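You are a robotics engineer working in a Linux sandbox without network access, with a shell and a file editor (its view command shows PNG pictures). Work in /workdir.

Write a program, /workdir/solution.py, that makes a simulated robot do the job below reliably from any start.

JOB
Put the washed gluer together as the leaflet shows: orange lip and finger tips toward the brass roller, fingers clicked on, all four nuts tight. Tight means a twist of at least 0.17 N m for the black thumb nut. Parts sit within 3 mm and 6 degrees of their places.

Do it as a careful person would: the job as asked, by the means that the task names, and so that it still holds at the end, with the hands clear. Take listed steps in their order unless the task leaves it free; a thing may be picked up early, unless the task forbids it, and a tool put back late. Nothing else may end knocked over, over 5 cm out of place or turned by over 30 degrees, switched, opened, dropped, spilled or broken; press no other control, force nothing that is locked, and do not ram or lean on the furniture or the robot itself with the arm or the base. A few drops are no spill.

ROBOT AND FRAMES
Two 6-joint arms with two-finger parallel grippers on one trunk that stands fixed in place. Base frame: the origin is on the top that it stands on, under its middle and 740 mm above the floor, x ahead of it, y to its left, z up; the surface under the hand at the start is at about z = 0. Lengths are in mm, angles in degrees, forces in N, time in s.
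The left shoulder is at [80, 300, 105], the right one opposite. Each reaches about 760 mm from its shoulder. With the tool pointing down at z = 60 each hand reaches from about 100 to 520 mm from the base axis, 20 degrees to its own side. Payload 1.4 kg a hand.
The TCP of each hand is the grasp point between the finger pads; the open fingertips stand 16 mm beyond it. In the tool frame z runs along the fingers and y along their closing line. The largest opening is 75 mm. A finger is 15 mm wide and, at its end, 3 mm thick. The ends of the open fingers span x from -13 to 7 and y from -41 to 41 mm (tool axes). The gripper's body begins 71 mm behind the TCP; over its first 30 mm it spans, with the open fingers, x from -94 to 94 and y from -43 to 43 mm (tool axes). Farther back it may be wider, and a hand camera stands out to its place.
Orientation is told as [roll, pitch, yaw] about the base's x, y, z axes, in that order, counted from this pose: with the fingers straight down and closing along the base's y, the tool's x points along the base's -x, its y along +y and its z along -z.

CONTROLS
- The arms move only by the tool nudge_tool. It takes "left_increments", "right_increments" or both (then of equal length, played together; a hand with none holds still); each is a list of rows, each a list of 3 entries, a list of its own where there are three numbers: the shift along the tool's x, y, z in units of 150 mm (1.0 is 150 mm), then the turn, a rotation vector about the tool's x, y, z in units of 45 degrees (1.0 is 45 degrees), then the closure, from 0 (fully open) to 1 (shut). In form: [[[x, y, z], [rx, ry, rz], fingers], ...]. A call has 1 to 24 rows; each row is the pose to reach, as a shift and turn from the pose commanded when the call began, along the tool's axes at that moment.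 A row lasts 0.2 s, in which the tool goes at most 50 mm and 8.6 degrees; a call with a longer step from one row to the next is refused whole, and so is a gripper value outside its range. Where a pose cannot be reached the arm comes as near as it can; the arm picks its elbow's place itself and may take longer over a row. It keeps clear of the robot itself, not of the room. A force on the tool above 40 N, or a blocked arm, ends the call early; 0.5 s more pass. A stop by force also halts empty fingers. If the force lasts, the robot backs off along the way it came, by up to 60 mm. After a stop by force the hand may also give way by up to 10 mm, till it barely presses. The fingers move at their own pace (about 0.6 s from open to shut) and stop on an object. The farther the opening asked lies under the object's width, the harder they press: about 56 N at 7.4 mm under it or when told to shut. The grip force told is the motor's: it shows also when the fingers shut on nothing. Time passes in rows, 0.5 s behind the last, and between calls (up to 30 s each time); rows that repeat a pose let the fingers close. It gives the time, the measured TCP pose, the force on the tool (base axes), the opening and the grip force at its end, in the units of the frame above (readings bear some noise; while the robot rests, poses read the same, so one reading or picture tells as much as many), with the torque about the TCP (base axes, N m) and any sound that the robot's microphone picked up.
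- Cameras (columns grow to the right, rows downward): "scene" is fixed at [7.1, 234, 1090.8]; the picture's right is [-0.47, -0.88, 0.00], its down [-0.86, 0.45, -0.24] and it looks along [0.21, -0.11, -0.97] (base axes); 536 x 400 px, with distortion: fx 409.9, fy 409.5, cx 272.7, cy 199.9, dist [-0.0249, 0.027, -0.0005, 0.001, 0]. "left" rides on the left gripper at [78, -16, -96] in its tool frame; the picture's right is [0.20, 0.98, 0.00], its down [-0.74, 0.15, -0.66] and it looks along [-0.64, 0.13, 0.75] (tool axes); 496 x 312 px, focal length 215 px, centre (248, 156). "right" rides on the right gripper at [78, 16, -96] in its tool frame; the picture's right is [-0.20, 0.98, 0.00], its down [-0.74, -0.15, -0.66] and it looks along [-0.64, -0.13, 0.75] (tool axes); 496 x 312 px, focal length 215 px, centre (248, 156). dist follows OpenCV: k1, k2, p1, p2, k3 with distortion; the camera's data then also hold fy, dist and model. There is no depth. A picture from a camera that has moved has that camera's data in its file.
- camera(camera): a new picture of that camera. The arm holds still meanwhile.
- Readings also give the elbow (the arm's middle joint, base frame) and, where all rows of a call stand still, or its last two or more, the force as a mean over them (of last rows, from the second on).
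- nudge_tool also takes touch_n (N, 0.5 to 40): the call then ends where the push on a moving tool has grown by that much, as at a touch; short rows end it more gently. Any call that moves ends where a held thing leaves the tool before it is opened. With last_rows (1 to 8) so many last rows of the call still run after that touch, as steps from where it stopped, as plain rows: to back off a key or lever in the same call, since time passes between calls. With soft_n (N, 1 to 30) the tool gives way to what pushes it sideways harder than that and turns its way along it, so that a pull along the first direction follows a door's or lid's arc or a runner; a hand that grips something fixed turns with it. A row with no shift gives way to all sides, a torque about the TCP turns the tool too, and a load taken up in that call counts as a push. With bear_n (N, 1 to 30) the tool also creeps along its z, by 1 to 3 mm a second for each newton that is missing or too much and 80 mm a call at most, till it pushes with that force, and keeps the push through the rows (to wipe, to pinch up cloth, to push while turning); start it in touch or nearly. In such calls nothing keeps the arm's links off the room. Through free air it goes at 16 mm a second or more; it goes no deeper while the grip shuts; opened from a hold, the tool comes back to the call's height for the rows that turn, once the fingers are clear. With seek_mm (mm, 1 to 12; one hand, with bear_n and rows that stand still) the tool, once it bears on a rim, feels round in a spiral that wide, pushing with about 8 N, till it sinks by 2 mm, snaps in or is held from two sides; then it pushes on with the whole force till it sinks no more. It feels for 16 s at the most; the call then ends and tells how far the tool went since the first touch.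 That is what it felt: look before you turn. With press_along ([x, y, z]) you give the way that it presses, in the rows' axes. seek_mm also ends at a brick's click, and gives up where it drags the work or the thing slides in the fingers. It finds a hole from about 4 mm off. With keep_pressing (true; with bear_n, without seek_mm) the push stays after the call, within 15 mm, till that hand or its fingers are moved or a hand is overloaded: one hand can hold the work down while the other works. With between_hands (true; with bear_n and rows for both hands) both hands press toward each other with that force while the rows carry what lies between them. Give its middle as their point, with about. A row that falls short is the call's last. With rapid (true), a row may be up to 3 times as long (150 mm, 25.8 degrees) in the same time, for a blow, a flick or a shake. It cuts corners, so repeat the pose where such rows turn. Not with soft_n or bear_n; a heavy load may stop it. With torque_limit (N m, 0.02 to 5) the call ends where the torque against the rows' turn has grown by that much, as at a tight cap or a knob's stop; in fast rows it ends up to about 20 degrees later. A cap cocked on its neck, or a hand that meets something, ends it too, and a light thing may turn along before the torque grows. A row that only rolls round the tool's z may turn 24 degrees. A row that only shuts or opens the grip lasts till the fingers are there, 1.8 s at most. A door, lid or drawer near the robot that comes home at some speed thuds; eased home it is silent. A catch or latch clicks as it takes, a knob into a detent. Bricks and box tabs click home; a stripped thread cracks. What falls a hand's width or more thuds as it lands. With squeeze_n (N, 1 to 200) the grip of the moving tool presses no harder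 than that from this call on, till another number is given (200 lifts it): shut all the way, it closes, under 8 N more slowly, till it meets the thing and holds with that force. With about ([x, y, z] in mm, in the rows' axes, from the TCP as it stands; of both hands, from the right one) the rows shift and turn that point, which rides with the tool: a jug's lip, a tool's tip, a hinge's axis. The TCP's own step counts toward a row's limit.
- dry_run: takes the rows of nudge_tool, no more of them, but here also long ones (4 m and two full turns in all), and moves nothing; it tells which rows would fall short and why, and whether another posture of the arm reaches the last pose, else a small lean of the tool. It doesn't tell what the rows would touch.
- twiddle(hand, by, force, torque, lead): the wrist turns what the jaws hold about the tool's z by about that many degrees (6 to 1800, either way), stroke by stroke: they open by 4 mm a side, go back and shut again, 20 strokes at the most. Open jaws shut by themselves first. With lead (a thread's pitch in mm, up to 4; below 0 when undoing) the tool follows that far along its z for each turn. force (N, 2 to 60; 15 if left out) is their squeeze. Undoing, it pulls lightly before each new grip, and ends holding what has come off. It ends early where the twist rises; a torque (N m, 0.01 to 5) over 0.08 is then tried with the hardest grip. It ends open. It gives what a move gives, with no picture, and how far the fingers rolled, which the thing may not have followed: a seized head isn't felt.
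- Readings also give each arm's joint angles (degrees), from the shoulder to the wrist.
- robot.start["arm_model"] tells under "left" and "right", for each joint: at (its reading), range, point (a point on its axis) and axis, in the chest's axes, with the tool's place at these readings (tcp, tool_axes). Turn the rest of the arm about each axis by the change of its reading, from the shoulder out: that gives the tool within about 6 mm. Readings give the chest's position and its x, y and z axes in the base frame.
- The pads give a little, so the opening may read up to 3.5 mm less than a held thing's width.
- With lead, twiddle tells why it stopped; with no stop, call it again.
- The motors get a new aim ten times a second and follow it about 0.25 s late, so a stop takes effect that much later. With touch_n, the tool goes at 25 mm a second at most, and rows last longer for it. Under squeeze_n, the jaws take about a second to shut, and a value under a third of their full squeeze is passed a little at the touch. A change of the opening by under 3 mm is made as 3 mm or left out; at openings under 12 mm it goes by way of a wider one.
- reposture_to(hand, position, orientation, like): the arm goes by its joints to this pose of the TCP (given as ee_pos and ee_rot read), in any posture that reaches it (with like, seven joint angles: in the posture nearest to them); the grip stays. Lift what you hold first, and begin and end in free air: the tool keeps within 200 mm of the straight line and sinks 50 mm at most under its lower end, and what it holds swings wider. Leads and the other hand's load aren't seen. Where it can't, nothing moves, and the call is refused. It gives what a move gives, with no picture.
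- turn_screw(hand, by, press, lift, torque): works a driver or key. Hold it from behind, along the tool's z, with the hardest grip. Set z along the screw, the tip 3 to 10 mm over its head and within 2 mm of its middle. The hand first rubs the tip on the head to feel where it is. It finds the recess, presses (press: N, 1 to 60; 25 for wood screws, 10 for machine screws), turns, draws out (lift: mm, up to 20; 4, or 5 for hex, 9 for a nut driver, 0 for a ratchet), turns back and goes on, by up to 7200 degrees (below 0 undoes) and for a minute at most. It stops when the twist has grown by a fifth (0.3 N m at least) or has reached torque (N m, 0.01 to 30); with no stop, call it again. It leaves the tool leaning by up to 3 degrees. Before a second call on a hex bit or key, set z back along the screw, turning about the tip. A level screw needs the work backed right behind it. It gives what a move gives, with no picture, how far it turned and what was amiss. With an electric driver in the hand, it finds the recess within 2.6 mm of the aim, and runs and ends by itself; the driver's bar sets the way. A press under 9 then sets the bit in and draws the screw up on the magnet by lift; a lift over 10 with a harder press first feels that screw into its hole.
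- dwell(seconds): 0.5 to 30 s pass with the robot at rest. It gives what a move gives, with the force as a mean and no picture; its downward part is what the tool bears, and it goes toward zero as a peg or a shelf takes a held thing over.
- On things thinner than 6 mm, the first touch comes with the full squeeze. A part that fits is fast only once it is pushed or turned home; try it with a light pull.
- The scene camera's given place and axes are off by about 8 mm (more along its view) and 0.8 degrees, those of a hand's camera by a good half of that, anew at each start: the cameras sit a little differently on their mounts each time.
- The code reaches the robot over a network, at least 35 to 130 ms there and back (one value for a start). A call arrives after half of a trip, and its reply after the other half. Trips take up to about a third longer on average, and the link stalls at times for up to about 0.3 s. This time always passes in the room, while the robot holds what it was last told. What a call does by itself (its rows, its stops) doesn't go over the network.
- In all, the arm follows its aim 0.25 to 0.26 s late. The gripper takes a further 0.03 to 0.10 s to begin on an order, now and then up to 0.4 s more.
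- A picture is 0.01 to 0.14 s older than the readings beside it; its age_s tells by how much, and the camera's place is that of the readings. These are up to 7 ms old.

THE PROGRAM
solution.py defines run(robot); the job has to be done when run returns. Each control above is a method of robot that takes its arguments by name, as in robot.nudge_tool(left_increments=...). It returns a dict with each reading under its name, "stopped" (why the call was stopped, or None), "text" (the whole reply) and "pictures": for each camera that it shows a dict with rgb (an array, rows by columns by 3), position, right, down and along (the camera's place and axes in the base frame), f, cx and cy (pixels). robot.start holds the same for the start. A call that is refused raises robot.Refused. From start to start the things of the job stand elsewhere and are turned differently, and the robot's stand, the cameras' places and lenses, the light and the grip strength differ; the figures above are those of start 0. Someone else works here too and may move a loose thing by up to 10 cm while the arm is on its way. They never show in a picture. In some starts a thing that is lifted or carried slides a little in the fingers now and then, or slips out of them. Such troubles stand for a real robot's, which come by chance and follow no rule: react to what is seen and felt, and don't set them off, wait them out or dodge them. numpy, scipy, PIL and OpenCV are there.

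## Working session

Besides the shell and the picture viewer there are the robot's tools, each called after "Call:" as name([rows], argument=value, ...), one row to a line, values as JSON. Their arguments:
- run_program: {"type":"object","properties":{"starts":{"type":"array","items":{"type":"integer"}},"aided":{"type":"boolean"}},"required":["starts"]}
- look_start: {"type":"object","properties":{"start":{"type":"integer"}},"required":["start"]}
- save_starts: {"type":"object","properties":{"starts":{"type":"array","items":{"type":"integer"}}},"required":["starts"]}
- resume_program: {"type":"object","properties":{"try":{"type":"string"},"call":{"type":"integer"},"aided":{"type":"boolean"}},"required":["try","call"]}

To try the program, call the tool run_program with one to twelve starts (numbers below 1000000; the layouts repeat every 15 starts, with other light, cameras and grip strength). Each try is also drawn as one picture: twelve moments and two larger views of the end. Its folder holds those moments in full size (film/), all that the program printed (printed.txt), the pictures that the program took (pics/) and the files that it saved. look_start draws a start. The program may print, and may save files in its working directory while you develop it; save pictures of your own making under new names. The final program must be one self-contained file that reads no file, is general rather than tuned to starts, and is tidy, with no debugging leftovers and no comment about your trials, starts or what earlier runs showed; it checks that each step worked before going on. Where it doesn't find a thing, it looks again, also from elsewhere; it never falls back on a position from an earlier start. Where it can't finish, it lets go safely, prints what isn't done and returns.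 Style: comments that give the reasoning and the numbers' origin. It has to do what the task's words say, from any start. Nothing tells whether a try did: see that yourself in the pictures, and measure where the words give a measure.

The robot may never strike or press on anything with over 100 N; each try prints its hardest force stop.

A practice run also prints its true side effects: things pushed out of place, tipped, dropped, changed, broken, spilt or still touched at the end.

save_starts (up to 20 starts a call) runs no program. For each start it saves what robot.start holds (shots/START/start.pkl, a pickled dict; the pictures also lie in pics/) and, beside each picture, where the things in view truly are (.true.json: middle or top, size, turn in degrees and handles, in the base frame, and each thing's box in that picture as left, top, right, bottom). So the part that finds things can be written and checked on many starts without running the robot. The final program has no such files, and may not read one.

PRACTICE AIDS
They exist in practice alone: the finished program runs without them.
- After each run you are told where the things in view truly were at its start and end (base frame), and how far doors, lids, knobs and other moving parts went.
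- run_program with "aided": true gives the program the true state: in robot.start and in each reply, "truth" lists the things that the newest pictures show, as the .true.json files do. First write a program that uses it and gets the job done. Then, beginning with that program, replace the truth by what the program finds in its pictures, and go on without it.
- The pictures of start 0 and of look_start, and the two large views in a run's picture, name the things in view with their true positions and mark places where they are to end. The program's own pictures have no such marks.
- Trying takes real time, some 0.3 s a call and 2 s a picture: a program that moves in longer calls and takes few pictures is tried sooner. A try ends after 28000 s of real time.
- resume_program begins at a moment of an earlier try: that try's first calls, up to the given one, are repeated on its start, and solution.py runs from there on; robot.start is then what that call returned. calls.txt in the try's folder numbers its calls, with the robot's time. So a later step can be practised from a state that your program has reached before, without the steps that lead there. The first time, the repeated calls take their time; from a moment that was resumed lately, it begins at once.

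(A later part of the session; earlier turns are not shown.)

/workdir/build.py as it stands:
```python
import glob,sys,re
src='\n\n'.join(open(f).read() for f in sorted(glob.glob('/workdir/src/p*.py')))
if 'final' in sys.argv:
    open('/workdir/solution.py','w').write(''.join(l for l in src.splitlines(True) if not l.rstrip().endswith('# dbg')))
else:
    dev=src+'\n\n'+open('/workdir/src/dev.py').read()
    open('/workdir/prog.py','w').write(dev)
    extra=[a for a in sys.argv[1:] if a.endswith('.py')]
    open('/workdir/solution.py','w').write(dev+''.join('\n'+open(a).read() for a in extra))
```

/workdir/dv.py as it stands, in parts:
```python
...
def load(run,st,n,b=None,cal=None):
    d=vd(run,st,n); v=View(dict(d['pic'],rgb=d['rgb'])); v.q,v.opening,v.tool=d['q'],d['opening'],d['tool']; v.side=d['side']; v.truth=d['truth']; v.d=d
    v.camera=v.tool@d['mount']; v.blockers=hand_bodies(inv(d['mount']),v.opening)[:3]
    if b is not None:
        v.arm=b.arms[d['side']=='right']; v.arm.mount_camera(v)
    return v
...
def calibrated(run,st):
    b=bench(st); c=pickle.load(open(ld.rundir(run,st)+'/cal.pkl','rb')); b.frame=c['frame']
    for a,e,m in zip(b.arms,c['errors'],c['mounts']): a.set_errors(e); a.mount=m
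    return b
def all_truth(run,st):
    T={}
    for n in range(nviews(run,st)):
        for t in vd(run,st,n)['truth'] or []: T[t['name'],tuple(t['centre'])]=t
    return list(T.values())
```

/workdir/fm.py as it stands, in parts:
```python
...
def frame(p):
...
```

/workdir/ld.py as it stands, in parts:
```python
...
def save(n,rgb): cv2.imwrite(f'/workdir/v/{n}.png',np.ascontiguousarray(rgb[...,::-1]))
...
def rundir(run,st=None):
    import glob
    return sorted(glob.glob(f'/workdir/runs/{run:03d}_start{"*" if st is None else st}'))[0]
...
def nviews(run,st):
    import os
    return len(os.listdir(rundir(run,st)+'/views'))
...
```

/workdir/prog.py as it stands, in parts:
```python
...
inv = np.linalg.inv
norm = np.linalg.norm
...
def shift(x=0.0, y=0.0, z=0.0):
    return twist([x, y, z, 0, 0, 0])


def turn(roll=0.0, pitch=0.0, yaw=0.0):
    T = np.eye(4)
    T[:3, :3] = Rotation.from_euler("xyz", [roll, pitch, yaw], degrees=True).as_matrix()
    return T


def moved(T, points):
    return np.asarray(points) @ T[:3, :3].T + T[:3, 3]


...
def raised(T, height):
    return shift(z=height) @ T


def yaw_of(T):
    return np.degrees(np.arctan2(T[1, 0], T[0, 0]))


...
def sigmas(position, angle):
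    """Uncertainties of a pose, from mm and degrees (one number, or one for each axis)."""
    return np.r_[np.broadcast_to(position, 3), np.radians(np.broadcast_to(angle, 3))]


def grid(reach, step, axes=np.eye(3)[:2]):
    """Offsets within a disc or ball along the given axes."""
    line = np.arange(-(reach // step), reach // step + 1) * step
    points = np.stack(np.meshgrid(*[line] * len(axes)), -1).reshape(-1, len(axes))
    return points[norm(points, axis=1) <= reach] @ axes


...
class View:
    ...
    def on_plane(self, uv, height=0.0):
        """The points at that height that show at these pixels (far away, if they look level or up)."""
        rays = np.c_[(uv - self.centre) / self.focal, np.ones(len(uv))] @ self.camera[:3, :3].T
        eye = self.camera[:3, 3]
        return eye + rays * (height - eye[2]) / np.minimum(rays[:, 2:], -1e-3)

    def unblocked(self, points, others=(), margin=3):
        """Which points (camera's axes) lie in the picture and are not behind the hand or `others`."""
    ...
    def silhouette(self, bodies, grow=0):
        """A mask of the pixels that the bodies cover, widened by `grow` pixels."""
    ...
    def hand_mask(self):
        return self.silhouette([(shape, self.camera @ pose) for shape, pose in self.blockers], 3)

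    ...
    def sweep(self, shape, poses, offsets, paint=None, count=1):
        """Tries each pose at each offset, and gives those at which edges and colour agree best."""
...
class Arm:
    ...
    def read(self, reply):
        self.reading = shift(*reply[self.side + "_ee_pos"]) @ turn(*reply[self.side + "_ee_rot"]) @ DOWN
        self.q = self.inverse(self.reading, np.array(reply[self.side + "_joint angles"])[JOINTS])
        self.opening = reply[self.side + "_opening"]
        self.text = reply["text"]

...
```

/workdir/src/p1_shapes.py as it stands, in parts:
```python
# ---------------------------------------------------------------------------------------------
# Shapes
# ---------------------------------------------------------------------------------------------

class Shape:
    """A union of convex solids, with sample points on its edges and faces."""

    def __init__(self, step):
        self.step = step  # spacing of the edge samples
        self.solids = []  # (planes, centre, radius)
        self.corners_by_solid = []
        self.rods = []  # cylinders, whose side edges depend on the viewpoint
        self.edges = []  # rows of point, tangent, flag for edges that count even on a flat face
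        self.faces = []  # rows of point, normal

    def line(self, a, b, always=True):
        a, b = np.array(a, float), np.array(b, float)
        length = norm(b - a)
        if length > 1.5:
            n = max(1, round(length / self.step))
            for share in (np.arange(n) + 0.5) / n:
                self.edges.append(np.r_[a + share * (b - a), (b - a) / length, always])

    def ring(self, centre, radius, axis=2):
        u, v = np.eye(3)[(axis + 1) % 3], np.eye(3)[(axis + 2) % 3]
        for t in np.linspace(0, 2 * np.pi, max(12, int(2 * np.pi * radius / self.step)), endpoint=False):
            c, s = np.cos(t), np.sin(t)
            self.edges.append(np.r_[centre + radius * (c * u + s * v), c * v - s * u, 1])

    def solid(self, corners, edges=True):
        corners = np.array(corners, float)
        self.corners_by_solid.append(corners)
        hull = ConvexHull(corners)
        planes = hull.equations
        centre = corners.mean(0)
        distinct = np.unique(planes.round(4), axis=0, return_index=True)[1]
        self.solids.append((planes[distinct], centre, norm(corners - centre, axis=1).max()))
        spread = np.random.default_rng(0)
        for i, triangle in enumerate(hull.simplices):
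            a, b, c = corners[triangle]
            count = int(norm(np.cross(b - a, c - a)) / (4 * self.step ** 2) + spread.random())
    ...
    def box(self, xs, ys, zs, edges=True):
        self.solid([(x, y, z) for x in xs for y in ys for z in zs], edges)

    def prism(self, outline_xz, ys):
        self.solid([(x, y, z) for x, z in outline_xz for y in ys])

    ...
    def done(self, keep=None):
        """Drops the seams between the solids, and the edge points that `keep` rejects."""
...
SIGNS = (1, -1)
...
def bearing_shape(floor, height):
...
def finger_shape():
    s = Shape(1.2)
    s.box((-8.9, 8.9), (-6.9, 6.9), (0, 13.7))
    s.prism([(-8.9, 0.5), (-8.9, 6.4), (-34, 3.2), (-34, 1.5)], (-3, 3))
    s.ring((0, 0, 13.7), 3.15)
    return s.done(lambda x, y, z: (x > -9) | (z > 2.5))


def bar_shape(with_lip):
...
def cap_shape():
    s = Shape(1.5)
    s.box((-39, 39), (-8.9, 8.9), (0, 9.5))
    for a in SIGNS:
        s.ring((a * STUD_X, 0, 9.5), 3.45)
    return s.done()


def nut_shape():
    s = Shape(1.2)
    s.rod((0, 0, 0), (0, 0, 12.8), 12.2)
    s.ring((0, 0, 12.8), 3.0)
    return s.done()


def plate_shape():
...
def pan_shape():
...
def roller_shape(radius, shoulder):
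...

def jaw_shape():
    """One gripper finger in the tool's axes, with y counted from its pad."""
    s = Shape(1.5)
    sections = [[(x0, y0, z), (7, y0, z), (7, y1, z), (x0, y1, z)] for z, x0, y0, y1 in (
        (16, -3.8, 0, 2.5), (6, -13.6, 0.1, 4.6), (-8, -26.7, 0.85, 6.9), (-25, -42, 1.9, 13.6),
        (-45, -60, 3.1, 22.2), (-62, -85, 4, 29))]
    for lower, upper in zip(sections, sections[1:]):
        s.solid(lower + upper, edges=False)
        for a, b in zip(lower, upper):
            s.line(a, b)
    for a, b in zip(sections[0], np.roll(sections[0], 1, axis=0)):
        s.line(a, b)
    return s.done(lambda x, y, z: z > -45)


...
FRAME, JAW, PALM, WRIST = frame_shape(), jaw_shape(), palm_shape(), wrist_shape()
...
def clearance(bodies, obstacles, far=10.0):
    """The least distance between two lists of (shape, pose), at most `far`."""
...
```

View /workdir/v/a.png

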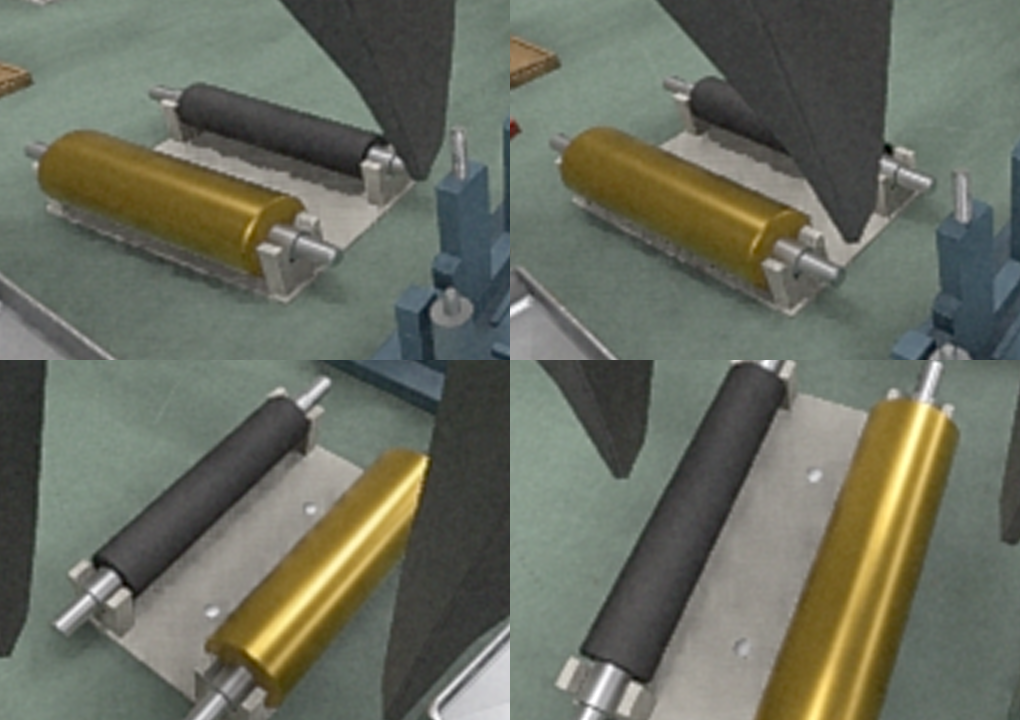

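```bash
cd /workdir && python3 - <<'E'
s=open('src/p1_shapes.py').read()
s=s.replace('''def jaw_shape():''','''def cradle_shape():
    """The two forks in which a roller lies at the start, in the roller's axes."""
    s = Shape(3.0)
    for a in SIGNS:
        s.box((-16, 16), (a * 69, a * 80), (-25, 5))
    return s.done()


def leaflet_shape():
    """The leaflet's board, which leans back by 30 degrees from the middle of its foot."""
    s = Shape(12.0)
    s.prism([(0, 0), (190, 0), (165, 286)], (-214, 214))
    return s.done()


def jaw_shape():''')
open('src/p1_shapes.py','w').write(s)
open('src/p4_parts.py','w').write('''# ---------------------------------------------------------------------------------------------
# The parts, and how they are found
# ---------------------------------------------------------------------------------------------

# Ranges of (redder, bluer, brighter) against the table, wide enough for highlights and shade.
BARE = (-0.07, -0.08, -1.2), (0.07, 0.08, 0.6)
STEEL = (0.08, 0.03, -0.6), (0.3, 0.24, 3)
BLACK = (0.07, 0.0, -4), (0.3, 0.3, -0.25)
NYLON = (0.08, -0.09, -0.6), (0.28, 0.11, 3)
BRASS = (0.08, -3, -2), (0.55, -0.22, 3)
BRONZE = (0.2, -3, -2), (0.7, -0.25, 3)
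RED = (0.55, -0.25, -3), (3, 0.3, 3)
ORANGE = (0.5, -0.8, -3), (0.9, -0.25, 3)
PAPER = (0.08, -3, -4), (3, 3, 3)


def painted(colour, limits):
    return cv2.inRange(colour.astype(np.float32), *limits) / np.float32(255)


class Kind:
    """A kind of part.

    period: the turn about the vertical after which it looks and fits the same (0 if it is round)
    rests: the heights at which its origin may lie before it is picked up
    coloured: picks the solids that have the colour, if not all have it
    """

    def __init__(self, name, shape, colour, count, period=180, rests=(0,), coloured=slice(None)):
        self.name, self.shape, self.colour, self.count = name, shape, colour, count
        self.period, self.rests = period, rests
        self.patch = Shape(3.0)
        for corners in shape.corners_by_solid[coloured]:
            self.patch.solid(corners)
        self.patch.done()


PAN = Kind("glue pan", pan_shape(), STEEL, 1)
BRASS_ROLLER = Kind("brass roller", roller_shape(20, 7), BRASS, 1, rests=(25,), coloured=slice(1))
BLACK_ROLLER = Kind("black roller", roller_shape(14, 6), BLACK, 1, rests=(25,), coloured=slice(1))
WIPER = Kind("wiper bar", bar_shape(True), ORANGE, 1, period=360, coloured=slice(3, 4))
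PLATE = Kind("feed plate", plate_shape(), STEEL, 1, rests=(0, 10))  # it may lie on a strip
PEG_BAR = Kind("peg bar", bar_shape(False), STEEL, 1)
CAP = Kind("red cap", cap_shape(), RED, 2)
BRONZE_BEARING = Kind("bronze bearing", bearing_shape(15, 30), BRONZE, 2)
NYLON_BEARING = Kind("nylon bearing", bearing_shape(19.4, 32), NYLON, 2)
FINGER = Kind("brass finger", finger_shape(), BRASS, 3, period=360)
NUT = Kind("thumb nut", nut_shape(), BLACK, 4, period=0)
# The large ones first: the small ones are not looked for on top of them.
KINDS = PAN, BRASS_ROLLER, BLACK_ROLLER, WIPER, PLATE, PEG_BAR, CAP, BRONZE_BEARING, NYLON_BEARING, FINGER, NUT


class Part:
    def __init__(self, kind, pose):
        self.kind, self.shape = kind, kind.shape
        self.pose = pose  # None while it is held
        self.in_hand = None  # its pose in the tool's axes while it is held
        self.fitted = False  # whether it has been put into the gluer


class Overhead:
    """The table from straight above, put together from pictures; rows go along x, columns along y."""
    CELL, CORNER, SIZE = 2.0, np.array([40.0, -540.0]), (570, 310)

    def __init__(self, views, height):
        to_table = np.array([[0, self.CELL, self.CORNER[0]], [self.CELL, 0, self.CORNER[1]], [0, 0, height], [0, 0, 1]])
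        total, weights = 0, np.full(self.SIZE[::-1], 1e-12)
        for view in views:
            lens = np.array([[view.focal, 0, view.centre[0]], [0, view.focal, view.centre[1]], [0, 0, 1]])
            warp = lens @ inv(view.camera)[:3] @ to_table
            pixels = np.mgrid[:view.size[0], :view.size[1]].T.reshape(-1, 2)
            rays = view.on_plane(pixels, height) - view.camera[:3, 3]
            # The steepest view of a spot rules, since it shows the least of the things' sides.
            weight = (np.maximum(-rays[:, 2], 0) / norm(rays, axis=1)).reshape(view.size[::-1]) ** 12
            weight = (weight * ~view.hand_mask() * (weight > 1e-5)).astype(np.float32)
            flat = cv2.warpPerspective(np.dstack([view.colour, weight]).astype(np.float32), warp, self.SIZE,
                                       flags=cv2.INTER_LINEAR | cv2.WARP_INVERSE_MAP)
            total, weights = total + flat[..., :3] * flat[..., 3:], weights + flat[..., 3]
        self.colour, self.seen = total / weights[..., None], weights > 1e-6
        self.bare = painted(self.colour, BARE) * self.seen

    def footprint(self, bodies, grow=0.0, corner=CORNER, size=SIZE):
        mask = np.zeros(size[::-1], np.uint8)
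        for shape, pose in bodies:
            for corners in shape.corners_by_solid:
                cells = (moved(pose, corners)[:, :2] - corner)[:, ::-1] / self.CELL
                cv2.fillConvexPoly(mask, cv2.convexHull((16 * cells).round().astype(np.int32)), 1, shift=4)
        return cv2.dilate(mask, cv2.getStructuringElement(cv2.MORPH_ELLIPSE, (2 * round(grow / self.CELL) + 1,) * 2))

    def cover(self, values, mask):
        """The mean of the values under a mask, for every place of its middle."""
        return cv2.filter2D(values.astype(np.float32), -1, np.float32(mask / mask.sum()), borderType=cv2.BORDER_CONSTANT)

    def stencil(self, shape, yaw, grow=0.0):
        half = int((norm(shape.corners[:, :2], axis=1).max() + 30) / self.CELL)
        return self.footprint([(shape, turn(yaw=yaw))], grow, -half * self.CELL, (2 * half + 1,) * 2)

    def peaks(self, scores, yaws, apart, count):
        """The best poses of a stack of score maps, one for each yaw, that lie `apart` from each other."""
        best, poses = np.max(scores, axis=0), []
        for _ in range(count):
            row, column = np.unravel_index(best.argmax(), best.shape)
            if best[row, column] <= 0:
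                break
            yaw = yaws[np.argmax([score[row, column] for score in scores])]
            poses.append(shift(*self.CORNER + self.CELL * np.array([row, column])) @ turn(yaw=yaw))
            cv2.circle(best, (int(column), int(row)), int(apart / self.CELL), 0, -1)
        return poses

    def candidates(self, kind, taken):
        """Poses at which the kind's outline is filled with its colour and has none of it round it."""
        paint = painted(self.colour, kind.colour) * self.seen * (1 - self.footprint(taken))
        yaws, scores = range(0, kind.period or 1, 6 if kind.shape.radius > 60 else 15), []
        for yaw in yaws:
            ring = self.stencil(kind.shape, yaw, 14) - self.stencil(kind.shape, yaw, 4)
            inside = self.cover(paint, self.stencil(kind.patch, yaw))
            scores.append((inside - 0.25) * (1.2 + self.cover(self.bare - paint, ring)))
        return self.peaks(scores, yaws, 20, kind.count + 3)

    def leaflet(self, frame):
        """The pose of the leaflet's board: a straight edge of its width with bare table before it."""
        margin, yaws, scores = Shape(8.0), np.arange(-24, 25, 1.5), []
        margin.box((0, 12), (-212, 212), (0, 1))
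        margin.done()
        paper = painted(self.colour, PAPER) * self.seen
        for yaw in yaws:
            inside = self.stencil(margin, yaw)
            before = self.footprint([(margin, turn(yaw=yaw) @ shift(x=-14))], 0, -(len(inside) // 2) * self.CELL, inside.shape)
            scores.append(self.cover(paper, inside) - self.cover(paper, before) - 0.5)
        behind = self.CORNER[0] + self.CELL * np.arange(self.SIZE[1]) > frame[0, 3] + 60
        return self.peaks(np.array(scores) * behind[:, None], yaws, 20, 1)


def clear_views(views, shape, pose, others):
    """The views that show most of a shape, the clearest first."""
    merits = []
    for view in views:
        points = moved(inv(view.camera) @ pose, shape.skin[::1 + len(shape.skin) // 40])
        share = view.unblocked(points, others).mean()
        merits.append((share > 0.4) * share ** 2 / norm(points.mean(0)))
    return [views[k] for k in np.argsort(merits)[::-1] if merits[k] > 0]


def likeness(view, kind, fit, others=()):
    """How well a fit explains the picture, from 0 to 1: by its edges and by its colour."""
    mask = view.silhouette([(kind.patch, fit.pose)]) & ~view.hand_mask() & ~view.silhouette(others)
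    paint = painted(view.colour, kind.colour)[mask]
    return fit.share * (min(1.0, 0.3 + paint.mean()) if len(paint) else 1.0)


def lying(view, kind, guesses, reach, spread, others=()):
    """The best fit of a part that lies flat, within `reach` mm and `spread` degrees of one of the guesses."""
    step = min(10.0, np.degrees(3 / kind.shape.radius))
    yaws = np.arange(-(spread // step), spread // step + 1) * step if kind.period else [0]
    poses = view.sweep(kind.shape, [guess @ turn(yaw=yaw) for guess in guesses for yaw in yaws], grid(reach, 1.5), count=4)
    fits = [view.fit(kind.shape, pose, sigmas((4, 4, 0.5), (0.2, 0.2, 6)), others=others, reaches=(3, 2, 2, 1.5, 1.5))
            for pose in poses]
    for fit in fits:
        fit.likeness = likeness(view, kind, fit)
    return max(fits, key=lambda fit: fit.likeness)


def search(kind, views, taken, screens):
    """The parts of a kind that the views show outside the `taken` bodies: (likeness, pose), the best first."""
    found = []
    for guess in Overhead(views, kind.rests[0] + kind.shape.centre[2]).candidates(kind, taken):
        clear = clear_views(views, kind.shape, raised(guess, kind.rests[0]), screens)[:3]
        best = 0, guess
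        for rest in kind.rests:
            for first in clear[:2]:
                small = kind.shape.radius < 35  # too small for the top view to tell its turn
                fit = lying(first, kind, [raised(guess, rest)], 12, kind.period / 2 if small else 8, screens)
                # A look-alike may fit from one side, but not from all.
                fits = [fit] + [lying(view, kind, [fit.pose], 3, 0, screens) for view in clear if view is not first]
                best = max(best, (np.mean([each.likeness for each in fits]), fit.pose), key=lambda item: item[0])
        found.append(best)
    kept = []
    for score, pose in sorted(found, key=lambda item: -item[0]):
        if clearance([(kind.shape, pose)], taken + [(kind.shape, other) for _, other in kept]) > -1.5:
            kept.append((score, pose))
    return kept
''')
E
cat > t12.py <<'E'
from dv import *
import sys
NM={'bronze bearing':BRONZE_BEARING,'nylon bearing':NYLON_BEARING,'red cheek cap':CAP,'steel glue pan':PAN,'brass glue roller':BRASS_ROLLER,'black rubber roller':BLACK_ROLLER,
'orange wiper bar':WIPER,'peg bar':PEG_BAR,'steel feed plate':PLATE,'black thumb nut':NUT,'brass stripper finger':FINGER}
LEAF=leaflet_shape()
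def test(run,st):
    b=calibrated(run,st); V=[load(run,st,n,b) for n in range(nviews(run,st))]; V=[v for v in V if v.opening>70]
    if run==12:
        for v in V: v.camera=raised(v.camera,2.1)
    TR=all_truth(run,st); t0=time.time()
    L=Overhead(V,0).leaflet(b.frame); out=f'{st} leaf {[(int(l[0,3]),int(l[1,3]),round(yaw_of(l))) for l in L]} '
    screens=[(FRAME,b.frame)]+[(LEAF,l) for l in L]; taken=screens+b.fixtures; parts=[]
    for k in KINDS:
        f=search(k,V,taken,screens); out+=f'| {k.name[:7]} '
        for i,(s,p) in enumerate(f[:k.count+1]):
            c=moved(p,k.shape.centre); d=min([(norm(c[:2]-t['centre'][:2]),t) for t in TR if NM.get(t['name']) is k] or [(0,None)],key=lambda x:x[0])
            bad=d[0]>28 or d[1] is not None and k.period and abs((yaw_of(p)-90-d[1]['yaw']+k.period/2)%k.period-k.period/2)>10 or d[1] is not None and abs(c[2]-d[1]['centre'][2])>4
            out+=(f'{s*100:.0f}'+'!'*bool(bad) if i<k.count else f'({s*100:.0f})')+' '
        taken=taken+[(k.shape,p) for s,p in f[:k.count]]; parts+=[(k.name,p) for s,p in f[:k.count]]
    pickle.dump((L,parts),open(ld.rundir(run,st)+'/found.pkl','wb'))
    return out+f' {time.time()-t0:.0f}s'
if __name__=='__main__':
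    from multiprocessing import Pool
    J=[(13,s) for s in (17,18,19,24,26,28,29)]+[(12,s) for s in (15,16,20,21,22,23,25,27)]
    for o in Pool(2).starmap(test,J[:int(sys.argv[1])]): print(o)
E
python3 build.py && OMP_NUM_THREADS=1 OPENBLAS_NUM_THREADS=1 python3 t12.py 15
```

```text
17 leaf [(534, 94, 12)] | glue pa 81 (73) | brass r 85 | black r 86 | wiper b 98 (43) | feed pl 91 | peg bar 85 | red cap 100 97 | bronze  94 72 (57) | nylon b 84 82 | brass f 90 87 75! | thumb n 97 97 97 87 (31)  18s
18 leaf [(442, -6, 0)] | glue pa 95 (78) | brass r 80 | black r 84 | wiper b 93 | feed pl 93 | peg bar 89 | red cap 97 96 | bronze  92 86 (53) | nylon b 81 77 (50) | brass f 92 89 87 | thumb n 98 97 95 76 (38)  19s
19 leaf [(522, 10, 6)] | glue pa 94 (73) | brass r 81 | black r 81 | wiper b 89 | feed pl 89 | peg bar 73 | red cap 98 97 | bronze  85 76 (63) | nylon b 82 81 (78) | brass f 94! 90! 87 | thumb n 95 95 82 74 (37)  18s
24 leaf [(490, 18, 6)] | glue pa 89 (76) | brass r 79 (78) | black r 77 | wiper b 90 | feed pl 92 | peg bar 90 | red cap 99 89 | bronze  87 86 (45) | nylon b 89 85 (33) | brass f 96 95 87 | thumb n 95 93 89 88 (44)  19s
26 leaf [(480, -58, -6)] | glue pa 88 (76) | brass r 83 | black r 80 | wiper b 87 | feed pl 92 | peg bar 85 | red cap 95 94 | bronze  82 81 (54) | nylon b 86 83 | brass f 94 92 91 | thumb n 92 90 85 80 (26)  19s
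28 leaf [(460, -16, -2)] | glue pa 94 (79) | brass r 83 | black r 85 | wiper b 91 | feed pl 93 | peg bar 91 | red cap 100 93 | bronze  91 87 (59) | nylon b 91 90 (31) | brass f 98 97 92 | thumb n 98 98 98 89 (33)  18s
29 leaf [(500, 108, 12)] | glue pa 84 (71) | brass r 79 | black r 78 | wiper b 89 | feed pl 94 | peg bar 89 | red cap 100 92 | bronze  86 82 (47) | nylon b 95 93 (37) | brass f 99 97 82 | thumb n 97 93 92 85 (31)  19s
15 leaf [(484, 86, 2)] | glue pa 82 (68) | brass r 87 (47) | black r 87 | wiper b 86 (43) | feed pl 91 | peg bar 87 | red cap 98 88 | bronze  88 66 (59) | nylon b 88 88 (51) | brass f 93 92 90 (64) | thumb n 86 78 73 69 (51)  18s
16 leaf [(510, 82, 2)] | glue pa 84 (71) | brass r 70 (48) | black r 76 | wiper b 87 | feed pl 85 (83) | peg bar 85 | red cap 92 75 | bronze  78 58! (57) | nylon b 88 84 (84) | brass f 96 95 95 | thumb n 96 87 84 77 (51)  17s
20 leaf [(522, 50, -3)] | glue pa | brass r 70 (41) | black r 79 | wiper b 86 | feed pl 87 (49) | peg bar 81 | red cap 85 74 | bronze  87 86 (44) | nylon b 90 88 (37) | brass f 98! 98! 96 (65) | thumb n 89 88 77 45! (36)  18s
21 leaf [(498, 158, 4)] | glue pa | brass r 85! | black r 86! | wiper b 85 | feed pl 91 (60) | peg bar 85 | red cap 98! 93 | bronze  85! 83! (82) | nylon b 94 92 (39) | brass f 94! 94 93 | thumb n 99 98 89 72 (41)  17s
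22 leaf [(494, 82, 12)] | glue pa 87 (85) | brass r 79 (32) | black r 79 | wiper b 87 | feed pl 89 | peg bar 87 | red cap 99 88 | bronze  88 87 (87) | nylon b 96 91 (41) | brass f 98 97! 97! (59) | thumb n 93 92 92 87 (56)  18s
23 leaf [(494, 22, -10)] | glue pa 90 (87) | brass r 88 (44) | black r 88 | wiper b 86 | feed pl 91 | peg bar 87 | red cap 99 72 | bronze  85 69 (66) | nylon b 91 90 (35) | brass f 96 95 93 (66) | thumb n 98 90 87 82 (37)  18s
25 leaf [(496, 98, 3)] | glue pa 73 (71) | brass r 72 (32) | black r 77 | wiper b 82 | feed pl 82 | peg bar 82 | red cap 93 79 | bronze  82 59 (48) | nylon b 90 90 (75) | brass f 89! 86! 84 (49) | thumb n 84 78 77 73 (29)  17s
27 leaf [(528, 12, 0)] | glue pa 86 (77) | brass r 65 (46) | black r 74 | wiper b 88 | feed pl 92 | peg bar 69 | red cap 87 79 | bronze  85 78 (40) | nylon b 91 91 (82) | brass f 97 97 96 (58) | thumb n 93 83 78 69 (32)  18s
```

```bash
cd /workdir && python3 - <<'E'
s=open('src/p4_parts.py').read()
a=s.index("    found = []\n    for guess in Overhead")
s=s[:a]+'''    found, overhead = [], Overhead(views, kind.rests[0] + kind.shape.centre[2])
    for guess in overhead.candidates(kind, taken):
        clear = clear_views(views, kind.shape, raised(guess, kind.rests[0]), screens)[:3]
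        small = kind.shape.radius < 35  # too small for the top view to tell its turn
        for rest in kind.rests:
            for first in clear[:2]:
                fit = lying(first, kind, [raised(guess, rest)], 12, kind.period / 2 if small else 8, screens)
                # A look-alike may fit from one side, but not from all.
                fits = [fit] + [lying(view, kind, [fit.pose], 3, 0, screens) for view in clear if view is not first]
                found.append((np.mean([each.likeness for each in fits]), fit.pose))
    kept, covered = [], overhead.footprint(taken)
    for score, pose in sorted(found, key=lambda item: -item[0]):
        own = overhead.footprint([(kind.shape, pose)])
        if (own & covered).sum() < 0.2 * own.sum():
            kept.append((score, pose))
            covered |= own
    return kept
'''
open('src/p4_parts.py','w').write(s)
s=open('t12.py').read()
s=s.replace("d[0]>28","d[0]>40")
open('t12.py','w').write(s)
E
python3 build.py && export OMP_NUM_THREADS=1 OPENBLAS_NUM_THREADS=1 && python3 t12.py 15 | sed 's/glue pa/pan/;s/brass r/br/;s/black r/bk/;s/wiper b/wi/;s/feed pl/pl/;s/peg bar/pg/;s/red cap/cap/;s/nylon b/ny/;s/brass f/f/;s/thumb n/n/'
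cat > t13.py <<'E'
from dv import *
import sys
K={k.name:k for k in KINDS}; ims=[]
for a in sys.argv[1:]:
    run,st=map(int,a.split(','))
    b=calibrated(run,st); V=[load(run,st,n,b) for n in range(nviews(run,st))]; V=[v for v in V if v.opening>70]
    if run==12:
        for v in V: v.camera=raised(v.camera,2.1)
    o=Overhead(V,6); m=o.colour; g=m[...,2]; im=np.clip(110*np.exp(.7*np.dstack([g+m[...,0]-.16,g,g+m[...,1]-.13])),0,255).astype('uint8')*o.seen[...,None]
    L,P=pickle.load(open(ld.rundir(run,st)+'/found.pkl','rb'))
    f=o.footprint([(K[n].shape,p) for n,p in P]+[(leaflet_shape(),l) for l in L],2); im[(cv2.dilate(f,np.ones((3,3)))-f)>0]=(255,0,255)
    ims.append(im[::-1,::-1])
save('a',tiles(ims,2))
E
python3 t13.py 12,20 12,21 12,16 13,17 13,29 12,22
```

```text
17 leaf [(534, 94, 12)] | pan 81 (40) | br 85 | bk 86 | wi 98 | pl 91 | pg 85 | cap 100 97 | bronze  94 72 (57) | ny 84 82 (53) | f 90 87 75! (26) | n 97 97 97 87 (31)  19s
18 leaf [(442, -6, 0)] | pan 95 (49) | br 80 | bk 84 | wi 93 | pl 93 | pg 89 | cap 97 96 | bronze  92 86 (53) | ny 81 77 (50) | f 92 89 87 | n 98 97 95 76 (38)  19s
19 leaf [(522, 10, 6)] | pan 94 (38) | br 81 | bk 81 | wi 89 | pl 89 | pg 73 | cap 98 97 | bronze  85 76 (63) | ny 82 81 (33) | f 94! 90! 87 | n 95 95 82 74 (37)  17s
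24 leaf [(490, 18, 6)] | pan 89 (23) | br 79 | bk 77 | wi 90 | pl 92 | pg 90 | cap 99 89 | bronze  87 86 (45) | ny 89 85 (33) | f 96 95 87 | n 95 93 89 88 (44)  18s
26 leaf [(480, -58, -6)] | pan 88 (35) | br 83 | bk 80 | wi 87 | pl 92 | pg 85 | cap 95 94 | bronze  82 81 (54) | ny 86 83 (45) | f 94 92 91 | n 92 90 85 80 (26)  17s
28 leaf [(460, -16, -2)] | pan 94 (36) | br 83 | bk 85 | wi 91 | pl 93 | pg 91 | cap 100 93 | bronze  91 87 (59) | ny 91 90 (31) | f 98 97 92 | n 98 98 98 89 (33)  18s
29 leaf [(500, 108, 12)] | pan 84 (34) | br 79 | bk 78 | wi 89 | pl 94 | pg 89 | cap 100 92 | bronze  86 82 (47) | ny 95 93 (37) | f 99 97 82 | n 97 93 92 85 (31)  18s
15 leaf [(484, 86, 2)] | pan 82 | br 87 (47) | bk 87 | wi 86 | pl 91 | pg 87 | cap 98 88 | bronze  88 66 (59) | ny 88 88 (51) | f 93 92 90 (64) | n 86 78 73 69 (51)  18s
16 leaf [(510, 82, 2)] | pan 84 (42) | br 70 (48) | bk 76 (34) | wi 87 | pl 85 | pg 85 | cap 92 75 | bronze  78 58! (57) | ny 88 84 (46) | f 96 95 95 | n 96 87 84 77 (51)  17s
20 leaf [(522, 50, -3)] | pan 90 | br 70 (41) | bk 79 | wi 86 | pl 87 | pg 81 | cap 85 74 | bronze  87 86 (44) | ny 90 88 (37) | f 98! 98! 96 (65) | n 89 88 77 45! (36)  17s
21 leaf [(498, 158, 4)] | pan 96 | br 85 | bk 86 | wi 85 | pl 91 | pg 85 | cap 98 93 | bronze  85 83 (54) | ny 94 92 (39) | f 94! 94 93 | n 99 98 89 72 (41)  18s
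22 leaf [(494, 82, 12)] | pan 87 (28) | br 79 (32) | bk 79 | wi 87 | pl 89 | pg 87 | cap 99 88 | bronze  88 87 (48) | ny 96 91 (41) | f 98 97! 97! | n 93 92 92 87 (56)  17s
23 leaf [(494, 22, -10)] | pan 90 | br 88 (44) | bk 88 | wi 86 | pl 91 | pg 87 | cap 99 98 | bronze  85 69 (66) | ny 91 90 (35) | f 96 95 93 (66) | n 98 90 87 82 (37)  17s
25 leaf [(496, 98, 3)] | pan 73 (39) | br 72 (32) | bk 77 | wi 82 | pl 82 | pg 82 | cap 93 79 | bronze  82 59 (48) | ny 90 75 (33) | f 89! 86! 84 (49) | n 84 78 77 73 (29)  17s
27 leaf [(528, 12, 0)] | pan 86 | br 65 (46) | bk 74 | wi 88 | pl 92 | pg 69 | cap 87 79 | bronze  85 78 (40) | ny 91 82 (24) | f 97 97 96 (58) | n 93 83 78 69 (32)  17s
```

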